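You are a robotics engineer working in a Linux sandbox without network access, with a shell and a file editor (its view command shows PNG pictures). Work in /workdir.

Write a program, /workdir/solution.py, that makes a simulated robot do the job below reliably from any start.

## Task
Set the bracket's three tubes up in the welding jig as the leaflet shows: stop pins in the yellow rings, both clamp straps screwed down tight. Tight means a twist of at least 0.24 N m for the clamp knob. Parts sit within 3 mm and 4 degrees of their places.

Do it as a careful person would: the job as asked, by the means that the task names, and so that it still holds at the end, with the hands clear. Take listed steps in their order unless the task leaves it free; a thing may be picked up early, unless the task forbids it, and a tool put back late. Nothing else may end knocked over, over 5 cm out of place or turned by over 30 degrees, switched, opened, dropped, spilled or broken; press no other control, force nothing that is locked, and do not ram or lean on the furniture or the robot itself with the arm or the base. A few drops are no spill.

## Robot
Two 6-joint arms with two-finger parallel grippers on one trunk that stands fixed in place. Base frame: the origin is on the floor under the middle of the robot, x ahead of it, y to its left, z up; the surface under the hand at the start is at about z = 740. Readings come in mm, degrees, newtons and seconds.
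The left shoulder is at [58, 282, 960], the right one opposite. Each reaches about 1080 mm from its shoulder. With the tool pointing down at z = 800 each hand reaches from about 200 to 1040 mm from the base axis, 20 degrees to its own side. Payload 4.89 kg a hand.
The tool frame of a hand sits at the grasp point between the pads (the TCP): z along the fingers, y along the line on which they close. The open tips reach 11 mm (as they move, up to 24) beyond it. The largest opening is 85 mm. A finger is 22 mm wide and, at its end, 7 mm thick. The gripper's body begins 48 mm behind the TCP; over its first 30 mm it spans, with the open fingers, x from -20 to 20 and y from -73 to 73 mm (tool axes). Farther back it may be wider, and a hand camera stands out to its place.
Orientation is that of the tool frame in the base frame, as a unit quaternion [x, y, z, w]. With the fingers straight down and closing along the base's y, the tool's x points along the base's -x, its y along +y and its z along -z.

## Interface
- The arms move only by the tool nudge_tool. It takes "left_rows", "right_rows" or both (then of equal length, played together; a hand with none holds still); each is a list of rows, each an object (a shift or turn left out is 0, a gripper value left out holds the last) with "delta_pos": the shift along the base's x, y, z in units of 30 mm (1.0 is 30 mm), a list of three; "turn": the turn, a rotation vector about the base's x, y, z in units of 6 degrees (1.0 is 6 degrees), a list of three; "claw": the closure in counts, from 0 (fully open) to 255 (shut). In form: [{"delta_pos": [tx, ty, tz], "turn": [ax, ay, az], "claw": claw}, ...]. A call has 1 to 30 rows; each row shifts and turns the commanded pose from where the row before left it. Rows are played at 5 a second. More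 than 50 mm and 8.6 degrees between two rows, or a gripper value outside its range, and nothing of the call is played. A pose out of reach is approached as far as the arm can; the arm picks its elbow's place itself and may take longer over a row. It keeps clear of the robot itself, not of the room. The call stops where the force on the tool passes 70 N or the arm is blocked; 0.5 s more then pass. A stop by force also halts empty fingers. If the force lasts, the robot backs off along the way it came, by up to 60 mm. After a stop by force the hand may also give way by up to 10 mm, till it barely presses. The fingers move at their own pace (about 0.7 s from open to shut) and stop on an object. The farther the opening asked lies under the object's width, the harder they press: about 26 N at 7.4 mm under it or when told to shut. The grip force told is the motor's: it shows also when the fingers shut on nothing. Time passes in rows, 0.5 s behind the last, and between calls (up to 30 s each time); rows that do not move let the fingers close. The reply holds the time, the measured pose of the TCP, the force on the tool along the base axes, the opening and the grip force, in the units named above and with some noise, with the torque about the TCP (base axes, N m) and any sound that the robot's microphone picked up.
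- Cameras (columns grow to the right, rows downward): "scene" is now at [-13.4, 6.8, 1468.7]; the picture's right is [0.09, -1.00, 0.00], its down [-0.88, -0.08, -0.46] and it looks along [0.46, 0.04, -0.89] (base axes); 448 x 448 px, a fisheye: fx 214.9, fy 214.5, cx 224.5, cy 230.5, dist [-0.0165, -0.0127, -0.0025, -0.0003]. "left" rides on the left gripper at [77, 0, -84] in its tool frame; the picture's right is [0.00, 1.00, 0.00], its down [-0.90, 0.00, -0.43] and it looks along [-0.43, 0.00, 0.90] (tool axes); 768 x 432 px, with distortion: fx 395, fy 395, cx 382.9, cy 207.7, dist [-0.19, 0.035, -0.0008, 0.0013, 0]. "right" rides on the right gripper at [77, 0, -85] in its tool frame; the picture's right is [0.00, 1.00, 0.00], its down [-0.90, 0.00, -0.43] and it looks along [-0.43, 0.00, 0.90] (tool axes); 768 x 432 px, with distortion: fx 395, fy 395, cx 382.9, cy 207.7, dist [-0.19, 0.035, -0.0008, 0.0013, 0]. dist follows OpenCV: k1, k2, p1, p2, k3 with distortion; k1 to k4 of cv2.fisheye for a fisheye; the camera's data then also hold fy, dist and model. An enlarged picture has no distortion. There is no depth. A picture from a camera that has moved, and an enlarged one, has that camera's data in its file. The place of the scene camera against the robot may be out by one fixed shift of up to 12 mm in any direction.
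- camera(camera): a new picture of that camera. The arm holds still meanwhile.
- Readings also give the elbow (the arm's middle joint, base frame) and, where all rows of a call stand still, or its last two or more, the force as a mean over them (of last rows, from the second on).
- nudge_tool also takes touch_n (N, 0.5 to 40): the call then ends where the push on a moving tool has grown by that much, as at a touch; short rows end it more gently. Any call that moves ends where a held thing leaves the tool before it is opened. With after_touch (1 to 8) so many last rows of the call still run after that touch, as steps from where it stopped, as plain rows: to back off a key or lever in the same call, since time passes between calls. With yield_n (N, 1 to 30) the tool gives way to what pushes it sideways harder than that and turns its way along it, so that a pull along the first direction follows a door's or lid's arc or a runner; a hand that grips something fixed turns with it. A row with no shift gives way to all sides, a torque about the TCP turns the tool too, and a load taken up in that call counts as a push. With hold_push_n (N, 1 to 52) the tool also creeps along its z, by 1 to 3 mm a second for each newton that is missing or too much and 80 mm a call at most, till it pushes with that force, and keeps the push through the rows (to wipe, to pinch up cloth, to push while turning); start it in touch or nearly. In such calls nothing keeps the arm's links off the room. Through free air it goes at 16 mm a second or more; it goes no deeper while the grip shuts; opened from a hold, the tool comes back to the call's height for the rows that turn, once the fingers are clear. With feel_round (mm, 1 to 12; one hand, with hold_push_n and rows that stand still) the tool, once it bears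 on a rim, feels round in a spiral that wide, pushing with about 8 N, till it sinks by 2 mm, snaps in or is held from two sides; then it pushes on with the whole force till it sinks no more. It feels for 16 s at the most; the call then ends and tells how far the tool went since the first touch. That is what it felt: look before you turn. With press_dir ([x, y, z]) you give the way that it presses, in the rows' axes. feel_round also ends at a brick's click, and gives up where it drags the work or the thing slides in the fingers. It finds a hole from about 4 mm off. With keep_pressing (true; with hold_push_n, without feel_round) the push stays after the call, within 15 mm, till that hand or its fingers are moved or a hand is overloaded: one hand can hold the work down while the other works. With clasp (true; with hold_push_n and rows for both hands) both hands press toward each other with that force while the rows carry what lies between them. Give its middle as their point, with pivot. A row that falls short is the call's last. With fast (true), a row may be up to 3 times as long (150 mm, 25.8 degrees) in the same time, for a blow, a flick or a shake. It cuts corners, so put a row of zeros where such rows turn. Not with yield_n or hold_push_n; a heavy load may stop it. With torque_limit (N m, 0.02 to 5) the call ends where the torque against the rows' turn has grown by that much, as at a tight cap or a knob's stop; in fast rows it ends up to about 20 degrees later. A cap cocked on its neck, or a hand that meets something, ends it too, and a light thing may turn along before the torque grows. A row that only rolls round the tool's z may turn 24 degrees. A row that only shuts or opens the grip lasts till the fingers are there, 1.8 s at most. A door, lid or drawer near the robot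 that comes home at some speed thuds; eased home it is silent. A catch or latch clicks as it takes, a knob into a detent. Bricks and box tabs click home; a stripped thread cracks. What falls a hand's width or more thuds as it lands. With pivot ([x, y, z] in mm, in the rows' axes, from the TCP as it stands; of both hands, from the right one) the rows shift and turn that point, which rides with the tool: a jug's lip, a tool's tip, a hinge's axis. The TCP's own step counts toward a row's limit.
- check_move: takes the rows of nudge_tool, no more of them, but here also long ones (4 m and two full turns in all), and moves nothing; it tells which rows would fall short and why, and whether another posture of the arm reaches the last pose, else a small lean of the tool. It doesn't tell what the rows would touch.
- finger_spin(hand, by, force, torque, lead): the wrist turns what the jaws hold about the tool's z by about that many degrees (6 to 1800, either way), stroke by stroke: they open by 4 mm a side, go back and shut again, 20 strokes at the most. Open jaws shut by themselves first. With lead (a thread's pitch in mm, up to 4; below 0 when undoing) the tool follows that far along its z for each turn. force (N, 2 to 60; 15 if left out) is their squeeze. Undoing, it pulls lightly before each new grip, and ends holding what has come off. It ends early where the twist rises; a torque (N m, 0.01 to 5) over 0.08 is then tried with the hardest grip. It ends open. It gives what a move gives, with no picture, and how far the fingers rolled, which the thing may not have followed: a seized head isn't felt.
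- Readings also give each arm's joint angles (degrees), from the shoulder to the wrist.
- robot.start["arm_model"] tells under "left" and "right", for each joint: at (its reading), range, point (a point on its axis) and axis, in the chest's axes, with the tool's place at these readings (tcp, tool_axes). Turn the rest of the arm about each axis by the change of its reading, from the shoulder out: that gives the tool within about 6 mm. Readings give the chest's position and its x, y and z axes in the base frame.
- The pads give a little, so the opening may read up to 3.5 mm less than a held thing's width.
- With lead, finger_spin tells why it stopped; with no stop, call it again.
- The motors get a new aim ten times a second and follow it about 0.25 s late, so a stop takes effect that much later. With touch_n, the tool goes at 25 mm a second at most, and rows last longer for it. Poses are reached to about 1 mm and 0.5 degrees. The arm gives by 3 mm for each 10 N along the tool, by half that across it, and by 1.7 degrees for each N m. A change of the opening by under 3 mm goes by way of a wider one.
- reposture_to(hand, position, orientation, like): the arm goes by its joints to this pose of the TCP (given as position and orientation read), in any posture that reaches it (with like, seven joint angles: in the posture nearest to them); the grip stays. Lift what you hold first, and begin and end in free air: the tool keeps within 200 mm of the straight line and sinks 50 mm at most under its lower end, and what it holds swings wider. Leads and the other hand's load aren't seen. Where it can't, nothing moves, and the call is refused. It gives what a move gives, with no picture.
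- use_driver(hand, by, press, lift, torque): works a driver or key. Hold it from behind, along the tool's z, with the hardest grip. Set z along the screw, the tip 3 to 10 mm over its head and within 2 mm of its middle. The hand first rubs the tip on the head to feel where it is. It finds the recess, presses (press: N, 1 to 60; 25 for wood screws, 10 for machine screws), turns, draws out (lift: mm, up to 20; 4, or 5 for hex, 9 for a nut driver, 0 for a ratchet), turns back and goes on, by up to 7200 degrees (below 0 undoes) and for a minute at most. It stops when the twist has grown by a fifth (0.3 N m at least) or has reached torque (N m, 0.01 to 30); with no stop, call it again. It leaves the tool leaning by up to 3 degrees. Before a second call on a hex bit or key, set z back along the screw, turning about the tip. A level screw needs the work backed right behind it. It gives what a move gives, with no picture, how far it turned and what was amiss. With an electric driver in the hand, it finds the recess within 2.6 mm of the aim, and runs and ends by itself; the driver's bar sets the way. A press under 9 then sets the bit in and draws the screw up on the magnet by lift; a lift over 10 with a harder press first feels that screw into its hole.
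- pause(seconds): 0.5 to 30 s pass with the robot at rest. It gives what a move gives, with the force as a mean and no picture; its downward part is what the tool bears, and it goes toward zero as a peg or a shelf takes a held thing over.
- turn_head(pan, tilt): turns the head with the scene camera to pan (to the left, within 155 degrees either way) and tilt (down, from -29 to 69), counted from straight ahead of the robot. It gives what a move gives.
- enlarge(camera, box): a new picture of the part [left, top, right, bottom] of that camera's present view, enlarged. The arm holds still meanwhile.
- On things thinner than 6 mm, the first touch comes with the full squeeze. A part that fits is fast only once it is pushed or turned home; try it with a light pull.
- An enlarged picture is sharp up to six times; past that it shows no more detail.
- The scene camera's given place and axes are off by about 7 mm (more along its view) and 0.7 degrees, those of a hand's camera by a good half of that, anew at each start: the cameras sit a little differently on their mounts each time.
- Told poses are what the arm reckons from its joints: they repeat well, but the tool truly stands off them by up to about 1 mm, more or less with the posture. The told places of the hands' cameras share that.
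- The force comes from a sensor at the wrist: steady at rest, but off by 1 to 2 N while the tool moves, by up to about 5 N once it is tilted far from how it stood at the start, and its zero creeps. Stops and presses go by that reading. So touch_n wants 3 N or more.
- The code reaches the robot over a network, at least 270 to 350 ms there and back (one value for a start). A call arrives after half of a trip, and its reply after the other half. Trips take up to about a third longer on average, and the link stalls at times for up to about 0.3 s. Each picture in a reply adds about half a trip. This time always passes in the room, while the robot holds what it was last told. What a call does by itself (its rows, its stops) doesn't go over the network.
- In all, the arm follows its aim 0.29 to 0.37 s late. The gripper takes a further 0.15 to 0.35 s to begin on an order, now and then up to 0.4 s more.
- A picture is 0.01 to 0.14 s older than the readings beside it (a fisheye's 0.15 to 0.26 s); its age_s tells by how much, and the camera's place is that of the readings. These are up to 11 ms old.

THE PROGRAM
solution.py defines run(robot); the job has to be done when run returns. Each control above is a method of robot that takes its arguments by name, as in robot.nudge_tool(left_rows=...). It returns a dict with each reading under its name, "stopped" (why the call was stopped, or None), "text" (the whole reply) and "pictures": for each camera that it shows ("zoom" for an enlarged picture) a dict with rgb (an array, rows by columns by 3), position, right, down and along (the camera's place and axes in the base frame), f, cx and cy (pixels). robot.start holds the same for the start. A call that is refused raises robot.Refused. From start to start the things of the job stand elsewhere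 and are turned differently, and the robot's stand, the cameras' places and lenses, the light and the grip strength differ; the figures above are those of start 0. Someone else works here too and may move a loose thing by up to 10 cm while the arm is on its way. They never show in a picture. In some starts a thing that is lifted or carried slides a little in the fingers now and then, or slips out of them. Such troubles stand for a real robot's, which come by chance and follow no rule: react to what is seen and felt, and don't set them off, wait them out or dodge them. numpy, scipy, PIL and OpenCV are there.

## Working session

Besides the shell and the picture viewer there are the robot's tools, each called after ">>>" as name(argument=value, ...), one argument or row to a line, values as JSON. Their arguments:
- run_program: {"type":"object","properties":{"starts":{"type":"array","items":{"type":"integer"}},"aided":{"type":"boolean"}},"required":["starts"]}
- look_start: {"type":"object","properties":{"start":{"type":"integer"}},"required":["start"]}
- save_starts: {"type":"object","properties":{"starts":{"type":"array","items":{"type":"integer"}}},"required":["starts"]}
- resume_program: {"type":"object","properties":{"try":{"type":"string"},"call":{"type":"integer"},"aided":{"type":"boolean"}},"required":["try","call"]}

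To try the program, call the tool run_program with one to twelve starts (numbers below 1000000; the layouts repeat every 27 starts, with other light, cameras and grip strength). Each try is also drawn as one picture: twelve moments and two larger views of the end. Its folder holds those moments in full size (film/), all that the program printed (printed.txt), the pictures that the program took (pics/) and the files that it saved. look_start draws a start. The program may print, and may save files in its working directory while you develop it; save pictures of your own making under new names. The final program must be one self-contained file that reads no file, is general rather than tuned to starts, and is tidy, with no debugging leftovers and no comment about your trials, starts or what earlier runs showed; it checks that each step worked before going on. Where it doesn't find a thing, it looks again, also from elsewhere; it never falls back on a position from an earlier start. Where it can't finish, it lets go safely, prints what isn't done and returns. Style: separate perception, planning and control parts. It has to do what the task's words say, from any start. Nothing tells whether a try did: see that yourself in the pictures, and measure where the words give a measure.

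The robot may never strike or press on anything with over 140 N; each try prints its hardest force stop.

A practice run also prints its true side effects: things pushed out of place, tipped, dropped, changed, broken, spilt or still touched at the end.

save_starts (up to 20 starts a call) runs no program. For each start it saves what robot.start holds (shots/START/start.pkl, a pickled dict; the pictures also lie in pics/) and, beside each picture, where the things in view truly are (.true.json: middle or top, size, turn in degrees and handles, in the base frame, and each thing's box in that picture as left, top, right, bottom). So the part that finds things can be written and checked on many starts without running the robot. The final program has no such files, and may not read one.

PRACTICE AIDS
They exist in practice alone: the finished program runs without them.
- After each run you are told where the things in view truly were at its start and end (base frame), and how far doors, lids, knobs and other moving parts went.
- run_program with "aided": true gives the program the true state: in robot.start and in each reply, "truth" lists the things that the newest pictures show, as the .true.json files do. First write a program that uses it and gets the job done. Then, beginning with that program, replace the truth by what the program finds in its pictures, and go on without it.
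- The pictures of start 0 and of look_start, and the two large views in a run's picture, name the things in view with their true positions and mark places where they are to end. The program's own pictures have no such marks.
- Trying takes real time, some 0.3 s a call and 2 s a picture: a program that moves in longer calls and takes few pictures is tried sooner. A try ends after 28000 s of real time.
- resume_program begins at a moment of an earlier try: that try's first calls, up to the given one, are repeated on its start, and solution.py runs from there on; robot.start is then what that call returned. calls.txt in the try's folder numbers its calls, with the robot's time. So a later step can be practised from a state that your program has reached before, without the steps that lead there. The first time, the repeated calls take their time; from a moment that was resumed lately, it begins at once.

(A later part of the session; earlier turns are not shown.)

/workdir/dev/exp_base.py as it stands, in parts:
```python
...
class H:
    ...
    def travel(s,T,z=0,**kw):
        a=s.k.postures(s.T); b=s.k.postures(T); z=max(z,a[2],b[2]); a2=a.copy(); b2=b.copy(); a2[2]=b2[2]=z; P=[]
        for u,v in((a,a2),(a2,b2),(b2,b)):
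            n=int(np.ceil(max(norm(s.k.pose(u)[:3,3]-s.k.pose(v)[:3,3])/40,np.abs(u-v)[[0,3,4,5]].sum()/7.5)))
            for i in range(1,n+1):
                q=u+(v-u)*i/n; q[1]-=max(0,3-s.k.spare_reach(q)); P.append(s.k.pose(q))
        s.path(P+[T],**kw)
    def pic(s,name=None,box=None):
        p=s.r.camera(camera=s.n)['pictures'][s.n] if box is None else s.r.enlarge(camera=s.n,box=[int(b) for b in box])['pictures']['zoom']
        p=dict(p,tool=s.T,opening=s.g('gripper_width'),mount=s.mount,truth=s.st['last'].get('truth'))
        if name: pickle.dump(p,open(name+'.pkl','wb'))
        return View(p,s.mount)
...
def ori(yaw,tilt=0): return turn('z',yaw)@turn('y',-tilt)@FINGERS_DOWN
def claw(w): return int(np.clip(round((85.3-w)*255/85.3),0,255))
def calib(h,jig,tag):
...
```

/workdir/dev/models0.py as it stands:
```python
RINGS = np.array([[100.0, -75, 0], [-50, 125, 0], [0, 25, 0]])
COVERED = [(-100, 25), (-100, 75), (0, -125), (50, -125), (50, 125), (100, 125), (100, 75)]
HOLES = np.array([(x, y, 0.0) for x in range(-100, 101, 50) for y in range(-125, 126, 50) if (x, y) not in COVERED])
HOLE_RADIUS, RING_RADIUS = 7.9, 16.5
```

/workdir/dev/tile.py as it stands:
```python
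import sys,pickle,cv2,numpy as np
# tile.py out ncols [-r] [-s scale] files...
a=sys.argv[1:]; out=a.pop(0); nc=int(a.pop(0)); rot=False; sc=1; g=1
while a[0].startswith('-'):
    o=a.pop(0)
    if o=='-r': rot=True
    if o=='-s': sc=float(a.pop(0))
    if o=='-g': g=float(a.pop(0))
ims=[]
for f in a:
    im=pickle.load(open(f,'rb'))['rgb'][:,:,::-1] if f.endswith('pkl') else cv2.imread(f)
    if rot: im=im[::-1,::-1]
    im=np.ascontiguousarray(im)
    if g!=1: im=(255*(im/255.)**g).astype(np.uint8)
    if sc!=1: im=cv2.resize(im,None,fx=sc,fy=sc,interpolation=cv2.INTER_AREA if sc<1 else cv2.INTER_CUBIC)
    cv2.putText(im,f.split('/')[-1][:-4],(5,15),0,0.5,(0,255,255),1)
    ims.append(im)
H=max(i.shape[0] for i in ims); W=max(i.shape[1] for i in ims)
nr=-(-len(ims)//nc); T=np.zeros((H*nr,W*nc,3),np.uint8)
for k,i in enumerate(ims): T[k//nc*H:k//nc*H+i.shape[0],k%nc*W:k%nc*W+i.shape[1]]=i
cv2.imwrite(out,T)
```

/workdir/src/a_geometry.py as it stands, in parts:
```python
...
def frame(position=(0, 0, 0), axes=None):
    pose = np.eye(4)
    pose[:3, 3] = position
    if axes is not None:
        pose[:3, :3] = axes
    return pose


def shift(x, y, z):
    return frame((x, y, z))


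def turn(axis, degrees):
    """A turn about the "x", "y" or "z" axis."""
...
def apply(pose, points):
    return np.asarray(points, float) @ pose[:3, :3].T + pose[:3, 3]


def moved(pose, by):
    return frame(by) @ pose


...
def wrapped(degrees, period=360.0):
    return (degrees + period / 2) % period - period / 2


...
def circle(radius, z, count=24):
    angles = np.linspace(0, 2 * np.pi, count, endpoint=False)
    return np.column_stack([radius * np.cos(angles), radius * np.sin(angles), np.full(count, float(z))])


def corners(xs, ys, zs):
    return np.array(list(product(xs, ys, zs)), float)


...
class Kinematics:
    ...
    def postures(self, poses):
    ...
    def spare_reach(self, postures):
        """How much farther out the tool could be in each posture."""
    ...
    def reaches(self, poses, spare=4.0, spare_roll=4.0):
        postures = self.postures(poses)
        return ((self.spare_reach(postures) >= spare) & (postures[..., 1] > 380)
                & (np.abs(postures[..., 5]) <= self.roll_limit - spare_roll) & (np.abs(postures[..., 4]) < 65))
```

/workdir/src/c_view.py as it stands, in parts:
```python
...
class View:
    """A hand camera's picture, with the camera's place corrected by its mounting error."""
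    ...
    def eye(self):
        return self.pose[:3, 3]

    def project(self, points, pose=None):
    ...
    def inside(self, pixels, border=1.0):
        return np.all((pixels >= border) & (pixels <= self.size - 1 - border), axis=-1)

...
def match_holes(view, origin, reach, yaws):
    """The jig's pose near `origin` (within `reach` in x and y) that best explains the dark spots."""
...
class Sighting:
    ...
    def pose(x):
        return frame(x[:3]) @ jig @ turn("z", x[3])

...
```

>>> resume_program(
  try="012_start1",
  call=137,
  aided=true,
)

```text
start 1: the program ran to its end; ended at 515 s after 35 calls; force stops 0; side effects: none; picture: runs/013_start1/film.png
truly, at the start (base frame, mm): long leg tube middle [721.0, 145.0, 752.0], turned -5.0 degrees; short leg tube middle [939.0, 241.0, 752.0], turned 115.0 degrees; mitred brace middle [770.0, 368.0, 752.0], turned -166.0 degrees; stop pin middle [850.0, -249.0, 764.0], turned 18.0 degrees; stop pin middle [952.0, -203.0, 764.0], turned -112.0 degrees; stop pin middle [1020.0, -452.0, 764.0], turned -172.0 degrees; clamp strap middle [757.0, -278.0, 758.0], turned -9.0 degrees; clamp strap middle [764.0, -338.0, 758.0], turned 0.0 degrees; clamp knob middle [669.0, -89.0, 752.0], turned -129.0 degrees; clamp knob middle [645.0, -341.0, 752.0], turned 98.0 degrees
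truly, at the end (base frame, mm): long leg tube middle [886.0, -65.0, 768.0], turned -90.0 degrees; short leg tube middle [786.0, 49.0, 781.0], turned 0.0 degrees; mitred brace middle [829.0, -9.0, 768.0], turned -45.0 degrees; stop pin middle [913.0, -126.0, 766.0], turned 17.0 degrees; stop pin middle [763.0, 75.0, 766.0], turned -114.0 degrees; stop pin middle [777.0, -28.0, 768.0], turned -76.0 degrees; clamp strap middle [850.0, -157.0, 785.0], turned 0.0 degrees; clamp strap middle [728.0, 12.0, 788.0], turned 90.0 degrees; clamp knob middle [669.0, -89.0, 752.0], turned -129.0 degrees; clamp knob middle [850.0, -157.0, 801.0], turned 128.0 degrees; jig leaflet middle [1102.0, -169.0, 873.0], turned -95.0 degrees
back -0.23 [0.13, 0.04, 0.01] [0.2, -0.9, -0.7] 51.2 [(801.0, -108.0)]  
shut -0.34 [0.09, 0.06, 0.02] [-1.3, -3.4, 0.4] 34.4 [(801.0, -108.0)]  
15 -15.29 [0.19, -0.01, 0.04] [-1.8, -4.3, 1.2] 34.4 [(801.0, -123.0)]  
15 -30.02 [0.11, 0.1, 0.05] [-0.7, -3.9, 0.4] 34.4 [(801.0, -138.0)]  
15 -45.18 [0.09, -0.03, 0.04] [-1.3, -3.8, 1.2] 34.4 [(801.0, -153.0)]  
15 -60.0 [0.12, -0.01, 0.04] [-1.3, -4.0, -0.4] 34.0 [(801.0, -168.0)]  
15 -75.3 [0.18, -0.01, 0.05] [0.0, -1.3, -0.1] 34.0 [(801.0, 177.0)]  
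15 -89.84 [0.14, -0.01, 0.08] [0.1, -0.9, 0.1] 34.4 [(801.0, 162.0)]  
4 -93.97 [0.01, 0.09, 0.1] [0.9, -0.8, 0.4] 34.4 [(801.0, 158.0)]  
2 -96.08 [0.33, 0.1, 0.11] [1.6, -2.1, 0.4] 34.4 [(801.0, 156.0)]  
2 -98.19 [-0.05, -0.02, 0.16] [-0.9, -1.0, 1.0] 34.4 [(801.0, 154.0)]  
2 -100.14 [-0.15, -0.01, 0.17] [-0.3, -0.5, 1.7] 34.4 [(801.0, 152.0)]  
2 -102.02 [0.28, 0.3, 0.18] [2.2, -1.1, -0.1] 34.4 [(801.0, 151.0)]  
2 -103.97 [-0.05, -0.07, 0.21] [-1.1, -1.3, 2.2] 34.4 [(801.0, 149.0)]  
2 -105.69 [-0.08, 0.08, 0.22] [-1.0, -0.5, 1.6] 34.4 [(801.0, 147.0)]  
2 -107.82 [0.1, 0.13, 0.3] [1.0, -2.3, 1.0] 34.4 [(801.0, 145.0)]  
2 -109.7 [0.03, 0.11, 0.26] [-0.2, -0.8, 1.3] 34.4 [(801.0, 143.0)]  
2 -111.6 [0.18, 0.22, 0.28] [1.9, 0.5, 0.5] 34.4 [(801.0, 142.0)]  
2 -113.57 [0.02, -0.14, 0.39] [1.1, -1.8, 0.5] 34.4 [(801.0, 140.0)]  
2 -115.83 [0.24, 0.16, 0.19] [3.3, -0.8, 0.3] 34.4 [(801.0, 138.0)]  
2 -117.74 [0.08, -0.18, 0.42] [2.0, -2.4, 0.5] 34.4 [(801.0, 136.0)]  
2 -119.43 [-0.19, -0.16, 0.44] [0.4, -1.1, 1.5] 34.4 [(801.0, 135.0)]  
2 -121.49 [0.46, 0.19, 0.3] [2.7, -2.3, -0.4] 34.9 [(801.0, 133.0)]  
2 -123.54 [0.53, 0.26, 0.34] [1.8, -2.3, -0.2] 34.9 [(801.0, 132.0)]  
2 -125.38 [-0.15, -0.04, 0.45] [0.0, -0.1, 1.1] 34.9 [(801.0, 130.0)]  
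2 -127.28 [0.38, 0.34, 0.5] [0.5, -0.5, 1.5] 34.9 [(801.0, 130.0)]  
open -128.41 [0.04, 0.07, 0.01] [0.4, -0.2, 0.3] 46.1 [(801.0, 129.0)]  
shut -128.2 [0.36, 0.29, 0.17] [1.4, -0.7, 0.5] 35.1 [(801.0, 129.0)]  
0.5 -128.05 [-0.13, -0.03, 0.36] [-1.5, 0.2, 1.2] 35.1 [(801.0, 129.0)]  
0.5 -128.56 [0.3, 0.25, 0.35] [-0.7, 0.0, 1.1] 35.1 [(801.0, 129.0)]  
0.5 -129.07 [0.18, 0.18, 0.29] [1.3, -4.5, 0.8] 35.1 [(801.0, 129.0)]  
0.5 -129.69 [-0.32, 0.0, 0.39] [-1.2, -2.3, 1.7] 35.1 [(801.0, 128.0)]  
0.5 -130.2 [0.37, 0.32, 0.22] [0.9, -0.3, 0.3] 35.1 [(801.0, 128.0)]  
open -130.71 [0.08, 0.02, 0.01] [0.0, -0.5, 0.9] 46.1 [(801.0, 128.0)]
```

```bash
cd /workdir; cat runs/013_start1/printed.txt | head -14
```

```text
back -0.23 [0.13, 0.04, 0.01] [0.2, -0.9, -0.7] 51.2 [(801.0, -108.0)]  
shut -0.34 [0.09, 0.06, 0.02] [-1.3, -3.4, 0.4] 34.4 [(801.0, -108.0)]  
15 -15.29 [0.19, -0.01, 0.04] [-1.8, -4.3, 1.2] 34.4 [(801.0, -123.0)]  
15 -30.02 [0.11, 0.1, 0.05] [-0.7, -3.9, 0.4] 34.4 [(801.0, -138.0)]  
15 -45.18 [0.09, -0.03, 0.04] [-1.3, -3.8, 1.2] 34.4 [(801.0, -153.0)]  
15 -60.0 [0.12, -0.01, 0.04] [-1.3, -4.0, -0.4] 34.0 [(801.0, -168.0)]  
15 -75.3 [0.18, -0.01, 0.05] [0.0, -1.3, -0.1] 34.0 [(801.0, 177.0)]  
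15 -89.84 [0.14, -0.01, 0.08] [0.1, -0.9, 0.1] 34.4 [(801.0, 162.0)]  
4 -93.97 [0.01, 0.09, 0.1] [0.9, -0.8, 0.4] 34.4 [(801.0, 158.0)]  
2 -96.08 [0.33, 0.1, 0.11] [1.6, -2.1, 0.4] 34.4 [(801.0, 156.0)]  
2 -98.19 [-0.05, -0.02, 0.16] [-0.9, -1.0, 1.0] 34.4 [(801.0, 154.0)]  
2 -100.14 [-0.15, -0.01, 0.17] [-0.3, -0.5, 1.7] 34.4 [(801.0, 152.0)]  
2 -102.02 [0.28, 0.3, 0.18] [2.2, -1.1, -0.1] 34.4 [(801.0, 151.0)]  
2 -103.97 [-0.05, -0.07, 0.21] [-1.1, -1.3, 2.2] 34.4 [(801.0, 149.0)]  
```

```bash
cd /workdir
cat > dev/col.py <<'E'
for f in ['src/a_geometry.py','dev/models0.py','src/c_view.py','dev/exp_base.py']: exec(open(f).read())
import json
jigs=pickle.load(open('dev/jigs.pkl','rb'))
D={}
for s in range(27):
    d=pickle.load(open(f'shots/{s}/start.pkl','rb'))
    for c in ('left','right'):
        v=View(d['pictures'][c]); L=np.log(cv2.GaussianBlur(v.rgb.astype(np.float32),(0,0),0.8)+6)
        F=np.dstack([L[...,0]-L[...,1],L[...,1]-L[...,2],L[...,1]])
        def at(P):
            q=v.project(P).reshape(-1,2); q=q[v.inside(q)&(q[:,1]<265)].astype(int); return F[q[:,1],q[:,0]]
        J=np.array([*jigs[s][:2],756]); sg=1 if c=='left' else -1
        W=at(J+corners(np.arange(-180,200,7),sg*np.arange(200,480,7),[-16])); ref=np.median(W,0)
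        D.setdefault('ref',[]).append(ref[None]); D.setdefault('wood',[]).append(W-ref)
        D.setdefault('plate',[]).append(at(J+corners([-75,-25,25,75],[-50,0,50],[0]))-ref)
        if c=='right': D.setdefault('rack',[]).append(at(J+corners([95,105],[-325,-275,-265],[5]))-ref); 
        for t in json.load(open(f'shots/{s}/pics/000_{c}.true.json'))['things']:
            k=t['name'].split()[-1]; T=frame(t['centre'])@turn('z',t['yaw'])
            P={'pin':corners([-3,3],[-3,3],[7,12]),'strap':corners([-35,-20,20,35],[-3,3],[4]),'knob':circle(10,10,8),'tube':corners(range(-60,61,10),[-3,3],[12]),'brace':corners(range(-40,41,10),[-3,3],[12])}.get(k)
            if P is not None and abs(t['centre'][1]-v.eye[1])<300: D.setdefault(k,[]).append(at(apply(T,P))-ref)
for k,v in D.items():
    v=np.vstack(v); print(k,len(v)); print('   a',np.percentile(v[:,0],[2,10,50,90,98]),' b',np.percentile(v[:,1],[2,10,50,90,98]),' l',np.percentile(v[:,2],[2,10,50,90,98]))
E
python dev/col.py
cat > dev/exp3.py <<'E'
def run(robot):
    st={'last':robot.start}; L=H(robot,'left',st); R=H(robot,'right',st)
    T0=robot.start['truth']; info={}
    L.travel(moved(ori(0),[560,480,1100]))
    R.travel(moved(ori(10),[680,-60,1120])); v=R.pic('s0')
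    jig=match_holes(v,shift(850,20,756),(160,200),range(-20,21,2))
    for h,sg in ((R,-1),(L,1)):
        j=calib(h,jig,h.n[0]+'c'); info[h.n]=(h.mount,j)
        for i,(x,y,z,t) in enumerate([(-150,290,1130,0),(-10,400,1040,5)]):
            T=moved(ori(0,t),[j[0,3]+x,j[1,3]+sg*y,z]); q=h.k.postures(T); q[1]-=max(0,15-h.k.spare_reach(q)); h.travel(h.k.pose(q)); h.pic(f'{h.n[0]}w{i}')
        seen=[t for t in st['last']['truth'] if 'leaf' not in t['name'] and (('tube' in t['name'] or 'brace' in t['name'])==(sg==1))]
        for i,t in enumerate(seen):
            if 'pin' in t['name'] and not t['tilt'] and i%2: continue
            yaw=wrapped(t['yaw'],180) if t['size'][0]>50 else 10
            for tilt in range(0,50,5):
                T=frame(t['centre'])@ori(yaw,tilt)@shift(0,0,-20-70)
                if h.k.reaches(T): break
            else: continue
            if abs(T[1,3]-j[1,3])<330 and T[0,3]>j[0,3]+100 and sg==-1 and t['centre'][1]>j[1,3]-300: T=moved(T,[-30,0,30])
            h.travel(T,z=900,claw=claw(45)); h.pic(f'{h.n[0]}h{i}')
        h.travel(moved(ori(0),[560,sg*480,1100]),claw=0)
    pickle.dump(info,open('info.pkl','wb'))
E
cat src/a_geometry.py dev/models0.py src/c_view.py dev/exp_base.py dev/exp3.py > solution.py
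```

```text
ref 54
   a [0.08 0.09 0.14 0.19 0.23]  b [0.14 0.16 0.22 0.27 0.29]  l [4.59 4.71 4.84 5.08 5.13]
wood 44905
   a [-0.68 -0.04  0.    0.02  0.11]  b [-0.19 -0.03  0.    0.04  0.28]  l [-0.69 -0.29  0.    0.17  0.25]
plate 180
   a [-0.31 -0.29 -0.26 -0.15 -0.14]  b [-0.36 -0.34 -0.3  -0.21 -0.19]  l [-0.98 -0.84 -0.53 -0.37  0.24]
tube 292
   a [-0.22 -0.22 -0.21 -0.2  -0.15]  b [-0.21 -0.2  -0.19 -0.17 -0.14]  l [-0.31 -0.22 -0.13 -0.02  0.02]
brace 181
   a [-0.24 -0.23 -0.21 -0.2  -0.13]  b [-0.26 -0.22 -0.2  -0.18 -0.12]  l [-0.37 -0.27 -0.14 -0.02  0.01]
rack 0
Traceback (most recent call last):
  File "/workdir/dev/col.py", line 22, in <module>
    v=np.vstack(v); print(k,len(v)); print('   a',np.percentile(v[:,0],[2,10,50,90,98]),' b',np.percentile(v[:,1],[2,10,50,90,98]),' l',np.percentile(v[:,2],[2,10,50,90,98]))
                                                  ~~~~~~~~~~~~~^^^^^^^^^^^^^^^^^^^^^^^^
    return _quantile_unchecked(
        a, q, axis, out, overwrite_input, method, keepdims, weights)
    return _ureduce(a,
                    func=_quantile_ureduce_func,
    ...<5 lines>...
                    overwrite_input=overwrite_input,
                    method=method)
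    r = func(a, **kwargs)
    result = _quantile(arr,
                       quantiles=q,
    ...<2 lines>...
                       out=out,
                       weights=wgt)
    slices_having_nans = np.isnan(arr[-1, ...])
                                  ~~~^^^^^^^^^
IndexError: index -1 is out of bounds for axis 0 with size 0
```

>>> run_program(
  starts=[0,4,6,10,14,24],
  aided=true,
)

```text
start 0: the program ran to its end; ended at 142 s after 55 calls; force stops 0; side effects: none; picture: runs/014_start0/film.png
truly, at the start (base frame, mm): long leg tube middle [818.0, 164.0, 752.0], turned 160.0 degrees; short leg tube middle [1004.0, 315.0, 752.0], turned 9.0 degrees; mitred brace middle [885.0, 388.0, 752.0], turned 172.0 degrees; stop pin middle [1026.0, -366.0, 764.0], turned 26.0 degrees; stop pin middle [825.0, -236.0, 752.0], turned 20.0 degrees; stop pin middle [764.0, -228.0, 764.0], turned -41.0 degrees; clamp strap middle [808.0, -284.0, 758.0], turned -3.0 degrees; clamp strap middle [768.0, -383.0, 744.0], turned -20.0 degrees; clamp knob middle [692.0, -284.0, 752.0], turned 17.0 degrees; clamp knob middle [688.0, -113.0, 752.0], turned -60.0 degrees
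truly, at the end (base frame, mm): long leg tube middle [818.0, 164.0, 752.0], turned 160.0 degrees; short leg tube middle [1004.0, 315.0, 752.0], turned 9.0 degrees; mitred brace middle [885.0, 388.0, 752.0], turned 172.0 degrees; stop pin middle [1026.0, -366.0, 764.0], turned 26.0 degrees; stop pin middle [825.0, -236.0, 752.0], turned 20.0 degrees; stop pin middle [764.0, -228.0, 764.0], turned -41.0 degrees; clamp strap middle [808.0, -284.0, 758.0], turned -3.0 degrees; clamp strap middle [768.0, -383.0, 744.0], turned -20.0 degrees; clamp knob middle [692.0, -284.0, 752.0], turned 17.0 degrees; clamp knob middle [688.0, -113.0, 752.0], turned -60.0 degrees
0 [  15.17  821.56 1047.82   -0.      0.      9.26] 26 23
1 [ 17.38 869.26 957.39  -0.62  -4.96  97.08] 2 21
2 [ 14.17 862.11 957.39   0.89   4.92 -79.7 ] 1 20
3 [ 13.67 805.38 889.49 -24.61   4.53   9.77] 196 17
4 [ 24.15 792.82 957.15 -30.98 -17.16 153.83] 216 22
right mount [ 3.35  0.95 -1.17] [ 0.55 -0.07 -0.21] jig [864.26 -50.65 756.46] -0.08658536837407087
   local [ 0.2   0.02 -0.17] 0.10827995011987276
   local [ 0.25  0.05 -0.23] 0.11508675486847235
   local [ 0.12 -0.03 -0.31] 0.10413515913158275
   local [-0.23  0.07  0.7 ] 0.11847455418536919
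   local [ 0.35 -0.06  0.29] 0.12625664526252664
0 [ -21.47  832.55 1047.82   -0.     -0.     -8.76] -22 23
1 [-20.49 862.46 957.39   0.85  -4.93  80.22] -47 20
2 [-23.53 869.26 957.39  -0.58   4.97 -96.72] -46 21
3 [-20.14 854.2  889.49 -24.66  -4.25  -9.16] 147 21
4 [ -29.95  840.64  957.15  -30.98   17.17 -153.82] 168 21
left mount [ 0.86 -3.16 -5.1 ] [ 0.18  0.03 -0.35] jig [863.82 -50.15 756.23] 0.10714461362693109
   local [ 0.29  0.28 -0.14] 0.09274215263689563
   local [ 0.26 -0.1   0.07] 0.11861702215472468
   local [ 0.09  0.01 -0.24] 0.14078644132001447
   local [-0.03 -0.09  0.29] 0.09912657727079827
   local [0.16 0.05 0.19] 0.1109103839847666

start 4: the program ran to its end; ended at 142 s after 53 calls; force stops 0; side effects: none; picture: runs/014_start4/film.png
truly, at the start (base frame, mm): long leg tube middle [744.0, 211.0, 752.0], turned 173.0 degrees; short leg tube middle [788.0, 328.0, 752.0], turned 167.0 degrees; mitred brace middle [659.0, -9.0, 752.0], turned -78.0 degrees; stop pin middle [849.0, -264.0, 764.0], turned -13.0 degrees; stop pin middle [634.0, -157.0, 764.0], turned 117.0 degrees; stop pin middle [932.0, -497.0, 764.0], turned -120.0 degrees; clamp strap middle [753.0, -291.0, 758.0], turned 1.0 degrees; clamp strap middle [697.0, -374.0, 751.0], turned -20.0 degrees; clamp knob middle [694.0, -223.0, 752.0], turned -84.0 degrees; clamp knob middle [809.0, -468.0, 752.0], turned 69.0 degrees
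truly, at the end (base frame, mm): long leg tube middle [744.0, 211.0, 752.0], turned 173.0 degrees; short leg tube middle [788.0, 328.0, 752.0], turned 167.0 degrees; mitred brace middle [659.0, -9.0, 752.0], turned -78.0 degrees; stop pin middle [634.0, -157.0, 764.0], turned 117.0 degrees; stop pin middle [932.0, -497.0, 764.0], turned -120.0 degrees; clamp strap middle [753.0, -291.0, 758.0], turned 1.0 degrees; clamp strap middle [697.0, -374.0, 751.0], turned -20.0 degrees; clamp knob middle [694.0, -223.0, 752.0], turned -84.0 degrees; clamp knob middle [809.0, -468.0, 752.0], turned 69.0 degrees
0 [  15.84  770.52 1047.82   -0.      0.      9.86] 77 23
1 [ 18.22 831.7  957.39  -0.65  -4.96  97.51] 53 21
2 [ 14.83 824.98 957.39   0.95   4.91 -79.08] 52 20
3 [ 14.12 753.8  889.49 -24.55   4.87  10.52] 247 19
4 [ 25.4  742.46 957.15 -30.99 -17.15 153.84] 267 22
right mount [ 3.17 -1.76  1.81] [0.06 0.24 0.18] jig [813.57 -50.29 756.1 ] -0.051519662985647904
   local [ 0.16  0.01 -0.21] 0.09463590826879634
   local [ 0.17  0.04 -0.05] 0.10339287031526452
   local [-0.09 -0.01 -0.04] 0.09052638077726353
   local [-0.11  0.07  0.15] 0.09635020097133941
   local [-0.06 -0.16  0.16] 0.0871171608051539
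0 [ -22.97  825.56 1047.82   -0.     -0.     -9.22] 22 16
1 [-21.97 862.17 957.39   0.89  -4.92  79.75] -3 20
2 [-25.16 869.3  957.39  -0.61   4.96 -97.05] -2 18
3 [-21.48 809.42 889.49 -24.62  -4.5   -9.72] 192 19
4 [ -31.9   796.77  957.15  -30.98   17.16 -153.83] 212 21
left mount [-1.41  0.71  1.17] [-0.17 -0.02  0.42] jig [813.49 -50.38 755.52] -0.10754414641594502
   local [-0.23 -0.04  0.03] 0.11124039820269468
   local [ 0.07 -0.15 -0.14] 0.11393706501710492
   local [ 0.08  0.06 -0.05] 0.16258880296918152
   local [0.15 0.15 0.36] 0.10065497641483552
   local [-0.01 -0.03 -0.2 ] 0.10959405159378138

start 6: the program ran to its end; ended at 135 s after 53 calls; force stops 0; side effects: none; picture: runs/014_start6/film.png
truly, at the start (base frame, mm): long leg tube middle [782.0, 267.0, 752.0], turned -165.0 degrees; short leg tube middle [765.0, 508.0, 752.0], turned -164.0 degrees; mitred brace middle [744.0, 377.0, 752.0], turned -21.0 degrees; stop pin middle [863.0, -152.0, 752.0], turned 177.0 degrees; stop pin middle [663.0, -37.0, 764.0], turned 49.0 degrees; stop pin middle [1014.0, -119.0, 764.0], turned -178.0 degrees; clamp strap middle [716.0, -140.0, 744.0], turned 7.0 degrees; clamp strap middle [697.0, -266.0, 754.0], turned 1.0 degrees; clamp knob middle [845.0, -293.0, 752.0], turned -60.0 degrees; clamp knob middle [760.0, -345.0, 752.0], turned 25.0 degrees
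truly, at the end (base frame, mm): long leg tube middle [782.0, 267.0, 752.0], turned -165.0 degrees; short leg tube middle [765.0, 508.0, 752.0], turned -164.0 degrees; mitred brace middle [744.0, 377.0, 752.0], turned -21.0 degrees; stop pin middle [863.0, -152.0, 752.0], turned 177.0 degrees; stop pin middle [663.0, -37.0, 764.0], turned 49.0 degrees; clamp strap middle [716.0, -140.0, 744.0], turned 7.0 degrees; clamp strap middle [697.0, -266.0, 754.0], turned 1.0 degrees; clamp knob middle [845.0, -293.0, 752.0], turned -60.0 degrees; clamp knob middle [760.0, -345.0, 752.0], turned 25.0 degrees
0 [  22.88  817.76 1047.82   -0.      0.      9.31] 30 22
1 [ 25.1  869.31 957.39  -0.62  -4.96  97.12] 6 21
2 [ 21.88 862.12 957.39   0.9    4.92 -79.65] 5 20
3 [ 21.36 801.55 889.49 -24.61   4.55   9.83] 200 18
4 [ 31.89 789.07 957.15 -30.98 -17.16 153.83] 220 22
right mount [ 0.88 -0.19  0.65] [-0.23 -0.18  0.07] jig [813.25  50.58 756.28] 0.02951218122728284
   local [-0.03 -0.04 -0.08] 0.09745578275155847
   local [-0.01  0.08  0.04] 0.1162798302071466
   local [ 0.08  0.04 -0.15] 0.0775715552017441
   local [-0.03 -0.01  0.23] 0.07373049991313158
   local [0.13 0.04 0.08] 0.10513391163344528
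0 [ -16.23  766.39 1047.82   -0.     -0.     -9.92] 81 23
1 [-15.21 820.83 957.39   0.95  -4.91  79.02] 56 20
2 [-18.63 827.6  957.39  -0.66   4.96 -97.55] 57 22
3 [-14.49 749.61 889.49 -24.55  -4.9  -10.59] 251 18
4 [ -25.83  738.39  957.15  -30.99   17.15 -153.85] 271 22
left mount [ 5.34 -3.67  5.35] [ 0.21 -0.37  0.09] jig [813.47  49.79 755.63] -0.0947230970838351
   local [-0.08  0.08 -0.08] 0.06769649941946206
   local [ 0.07 -0.07  0.03] 0.08213342931595088
   local [ 0.17 -0.03 -0.02] 0.08324330768771818
   local [ 0.07 -0.04  0.06] 0.07572658743214633
   local [-0.15  0.1   0.06] 0.08830323463738138

start 10: the program ran to its end; ended at 144 s after 53 calls; force stops 0; side effects: none; picture: runs/014_start10/film.png
truly, at the start (base frame, mm): long leg tube middle [835.0, 158.0, 752.0], turned 171.0 degrees; short leg tube middle [918.0, 375.0, 752.0], turned -36.0 degrees; mitred brace middle [836.0, 234.0, 752.0], turned -5.0 degrees; stop pin middle [873.0, -386.0, 764.0], turned 70.0 degrees; stop pin middle [737.0, -445.0, 764.0], turned -154.0 degrees; stop pin middle [672.0, -284.0, 764.0], turned 161.0 degrees; clamp strap middle [758.0, -285.0, 758.0], turned 0.0 degrees; clamp strap middle [762.0, -378.0, 752.0], turned 0.0 degrees; clamp knob middle [654.0, -486.0, 752.0], turned -116.0 degrees; clamp knob middle [767.0, -237.0, 752.0], turned 171.0 degrees
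truly, at the end (base frame, mm): long leg tube middle [835.0, 158.0, 752.0], turned 171.0 degrees; short leg tube middle [918.0, 375.0, 752.0], turned -36.0 degrees; mitred brace middle [836.0, 234.0, 752.0], turned -5.0 degrees; stop pin middle [873.0, -386.0, 764.0], turned 70.0 degrees; stop pin middle [737.0, -445.0, 764.0], turned -154.0 degrees; stop pin middle [672.0, -284.0, 764.0], turned 161.0 degrees; clamp strap middle [758.0, -285.0, 758.0], turned 0.0 degrees; clamp strap middle [762.0, -378.0, 752.0], turned 0.0 degrees; clamp knob middle [654.0, -486.0, 752.0], turned -116.0 degrees; clamp knob middle [767.0, -237.0, 752.0], turned 171.0 degrees
0 [  16.72  778.21 1047.82   -0.      0.      9.77] 69 21
1 [ 19.08 839.36 957.39  -0.65  -4.96  97.45] 45 20
2 [ 15.71 832.69 957.39   0.94   4.91 -79.18] 44 20
3 [ 15.04 761.58 889.49 -24.56   4.81  10.41] 239 17
4 [ 26.18 750.05 957.15 -30.99 -17.15 153.85] 259 22
right mount [-3.48 -4.07 -0.24] [ 0.23 -0.3  -0.07] jig [812.42 -50.14 757.01] 0.11351286057071713
   local [-0.29 -0.09 -0.12] 0.11424905240044422
   local [-0.   -0.15  0.01] 0.1427488727492513
   local [0.09 0.06 0.02] 0.12802099717131044
   local [ 0.18 -0.04  0.16] 0.1331149524007292
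   local [-0.23  0.1  -0.22] 0.0988671757250901
0 [ -22.09  819.65 1047.82   -0.     -0.     -9.29] 28 22
1 [-21.09 862.12 957.39   0.89  -4.92  79.68] 3 19
2 [-24.3  869.3  957.39  -0.62   4.96 -97.1 ] 4 21
3 [-20.58 803.45 889.49 -24.61  -4.54  -9.8 ] 198 21
4 [ -31.08  790.94  957.15  -30.98   17.16 -153.83] 218 21
left mount [ 0.86  0.9  -3.76] [ 0.43 -0.04 -0.15] jig [812.21 -50.94 756.45] -0.2411298193481412
   local [-0.35 -0.24 -0.02] 0.08456200634867253
   local [ 0.07 -0.08 -0.09] 0.08943225572410943
   local [ 0.07 -0.21  0.2 ] 0.1249315285796841
   local [ 0.33  0.2  -0.01] 0.08937909707993294
   local [0.06 0.11 0.02] 0.11485131965103142

start 14: the program ran to its end; ended at 145 s after 53 calls; force stops 0; side effects: none; picture: runs/014_start14/film.png
truly, at the start (base frame, mm): long leg tube middle [862.0, 262.0, 752.0], turned -3.0 degrees; short leg tube middle [729.0, 471.0, 752.0], turned -122.0 degrees; mitred brace middle [912.0, 340.0, 752.0], turned 162.0 degrees; stop pin middle [687.0, -32.0, 752.0], turned 86.0 degrees; stop pin middle [714.0, -214.0, 764.0], turned 34.0 degrees; stop pin middle [919.0, -143.0, 764.0], turned -176.0 degrees; clamp strap middle [808.0, -185.0, 758.0], turned 0.0 degrees; clamp strap middle [845.0, -290.0, 744.0], turned -22.0 degrees; clamp knob middle [861.0, -383.0, 752.0], turned -45.0 degrees; clamp knob middle [794.0, -386.0, 752.0], turned -9.0 degrees
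truly, at the end (base frame, mm): long leg tube middle [862.0, 262.0, 752.0], turned -3.0 degrees; short leg tube middle [729.0, 471.0, 752.0], turned -122.0 degrees; mitred brace middle [912.0, 340.0, 752.0], turned 162.0 degrees; stop pin middle [687.0, -32.0, 752.0], turned 86.0 degrees; stop pin middle [714.0, -214.0, 764.0], turned 34.0 degrees; clamp strap middle [808.0, -185.0, 758.0], turned 0.0 degrees; clamp strap middle [845.0, -290.0, 744.0], turned -22.0 degrees; clamp knob middle [861.0, -383.0, 752.0], turned -45.0 degrees; clamp knob middle [794.0, -386.0, 752.0], turned -9.0 degrees
0 [  21.58  832.53 1047.82   -0.      0.      8.85] -13 17
1 [ 23.67 869.26 957.39  -0.59  -4.97  96.79] -37 19
2 [ 20.59 862.39 957.39   0.86   4.93 -80.13] -38 20
3 [ 20.22 844.46 889.49 -24.65   4.3    9.27] 157 17
4 [ 30.16 831.09 957.15 -30.98 -17.17 153.81] 178 21
right mount [1.1  6.29 4.46] [ 0.22 -0.08  0.08] jig [864.04  50.6  757.03] 0.053389829685621976
   local [-0.1   0.01 -0.14] 0.12145806656052367
   local [ 0.21 -0.03 -0.09] 0.14993518327098537
   local [ 0.26  0.14 -0.21] 0.10797307841479475
   local [ 0.05 -0.03  0.57] 0.09787753810665138
   local [0.09 0.13 0.14] 0.13368578408260604
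0 [ -15.46  813.28 1047.82   -0.     -0.     -9.36] 34 14
1 [-14.46 862.13 957.39   0.9   -4.92  79.6 ] 9 17
2 [-17.69 869.36 957.39  -0.62   4.96 -97.15] 10 14
3 [-13.93 797.02 889.49 -24.6   -4.58  -9.89] 204 18
4 [ -24.53  784.64  957.15  -30.98   17.16 -153.83] 224 20
left mount [-1.51 -0.1  -5.82] [ 0.2   0.64 -0.03] jig [864.1   49.98 755.42] -0.05677980976615639
   local [-0.06 -0.1  -0.01] 0.0919511694716409
   local [ 0.02  0.02 -0.11] 0.1225633533746252
   local [ 0.17  0.01 -0.34] 0.13653824939451417
   local [0.06 0.03 0.42] 0.07995811476046201
   local [0.09 0.13 0.18] 0.12619740989779493

start 24: the program ran to its end; ended at 141 s after 53 calls; force stops 0; side effects: none; picture: runs/014_start24/film.png
truly, at the start (base frame, mm): long leg tube middle [885.0, 184.0, 752.0], turned 179.0 degrees; short leg tube middle [810.0, 342.0, 752.0], turned -13.0 degrees; mitred brace middle [765.0, 260.0, 752.0], turned 13.0 degrees; stop pin middle [724.0, -271.0, 764.0], turned -7.0 degrees; stop pin middle [807.0, -428.0, 764.0], turned 122.0 degrees; stop pin middle [986.0, -227.0, 764.0], turned -118.0 degrees; clamp strap middle [808.0, -289.0, 758.0], turned -2.0 degrees; clamp strap middle [743.0, -378.0, 751.0], turned -6.0 degrees; clamp knob middle [747.0, -463.0, 752.0], turned 98.0 degrees; clamp knob middle [1114.0, -299.0, 752.0], turned -40.0 degrees
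truly, at the end (base frame, mm): long leg tube middle [885.0, 184.0, 752.0], turned 179.0 degrees; short leg tube middle [810.0, 342.0, 752.0], turned -13.0 degrees; mitred brace middle [765.0, 260.0, 752.0], turned 13.0 degrees; stop pin middle [724.0, -271.0, 764.0], turned -7.0 degrees; stop pin middle [807.0, -428.0, 764.0], turned 122.0 degrees; stop pin middle [986.0, -227.0, 764.0], turned -118.0 degrees; clamp strap middle [808.0, -289.0, 758.0], turned -2.0 degrees; clamp strap middle [743.0, -378.0, 751.0], turned -6.0 degrees; clamp knob middle [747.0, -463.0, 752.0], turned 98.0 degrees; clamp knob middle [1114.0, -299.0, 752.0], turned -40.0 degrees
0 [  15.68  816.73 1047.82   -0.      0.      9.32] 31 23
1 [ 17.91 869.38 957.39  -0.62  -4.96  97.12] 7 21
2 [ 14.69 862.18 957.39   0.9    4.92 -79.65] 6 20
3 [ 14.17 800.51 889.49 -24.61   4.56   9.84] 201 17
4 [ 24.71 788.06 957.15 -30.98 -17.16 153.83] 221 22
right mount [-4.52 -1.3   3.8 ] [-0.08 -0.21  0.09] jig [862.54 -51.31 756.11] -0.1505681652115237
   local [-0.15 -0.29 -0.36] 0.09058712149255081
   local [ 0.02 -0.05  0.15] 0.10111747513682653
   local [-0.01 -0.15  0.37] 0.11306164447191916
   local [-0.02  0.19 -0.22] 0.11679835171963623
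   local [-0.27 -0.05 -0.08] 0.08363346243277663
0 [ -21.3   832.49 1047.82   -0.     -0.     -8.86] -12 23
1 [-20.32 862.35 957.39   0.86  -4.93  80.12] -37 20
2 [-23.39 869.22 957.39  -0.59   4.97 -96.79] -36 22
3 [-19.94 844.08 889.49 -24.65  -4.3   -9.28] 157 20
4 [ -29.89  830.71  957.15  -30.98   17.17 -153.81] 178 23
left mount [-0.24 -4.55 -1.22] [0.25 0.13 0.26] jig [862.2  -51.43 756.45] -0.21329560340773096
   local [-0.28 -0.19 -0.16] 0.07892321455028337
   local [ 0.05 -0.05 -0.06] 0.07972671789904699
   local [ 0.03 -0.19  0.3 ] 0.12352991682966216
   local [ 0.14  0.18 -0.05] 0.09754094689436942
   local [-0.03  0.04 -0.02] 0.08744443540363908
```

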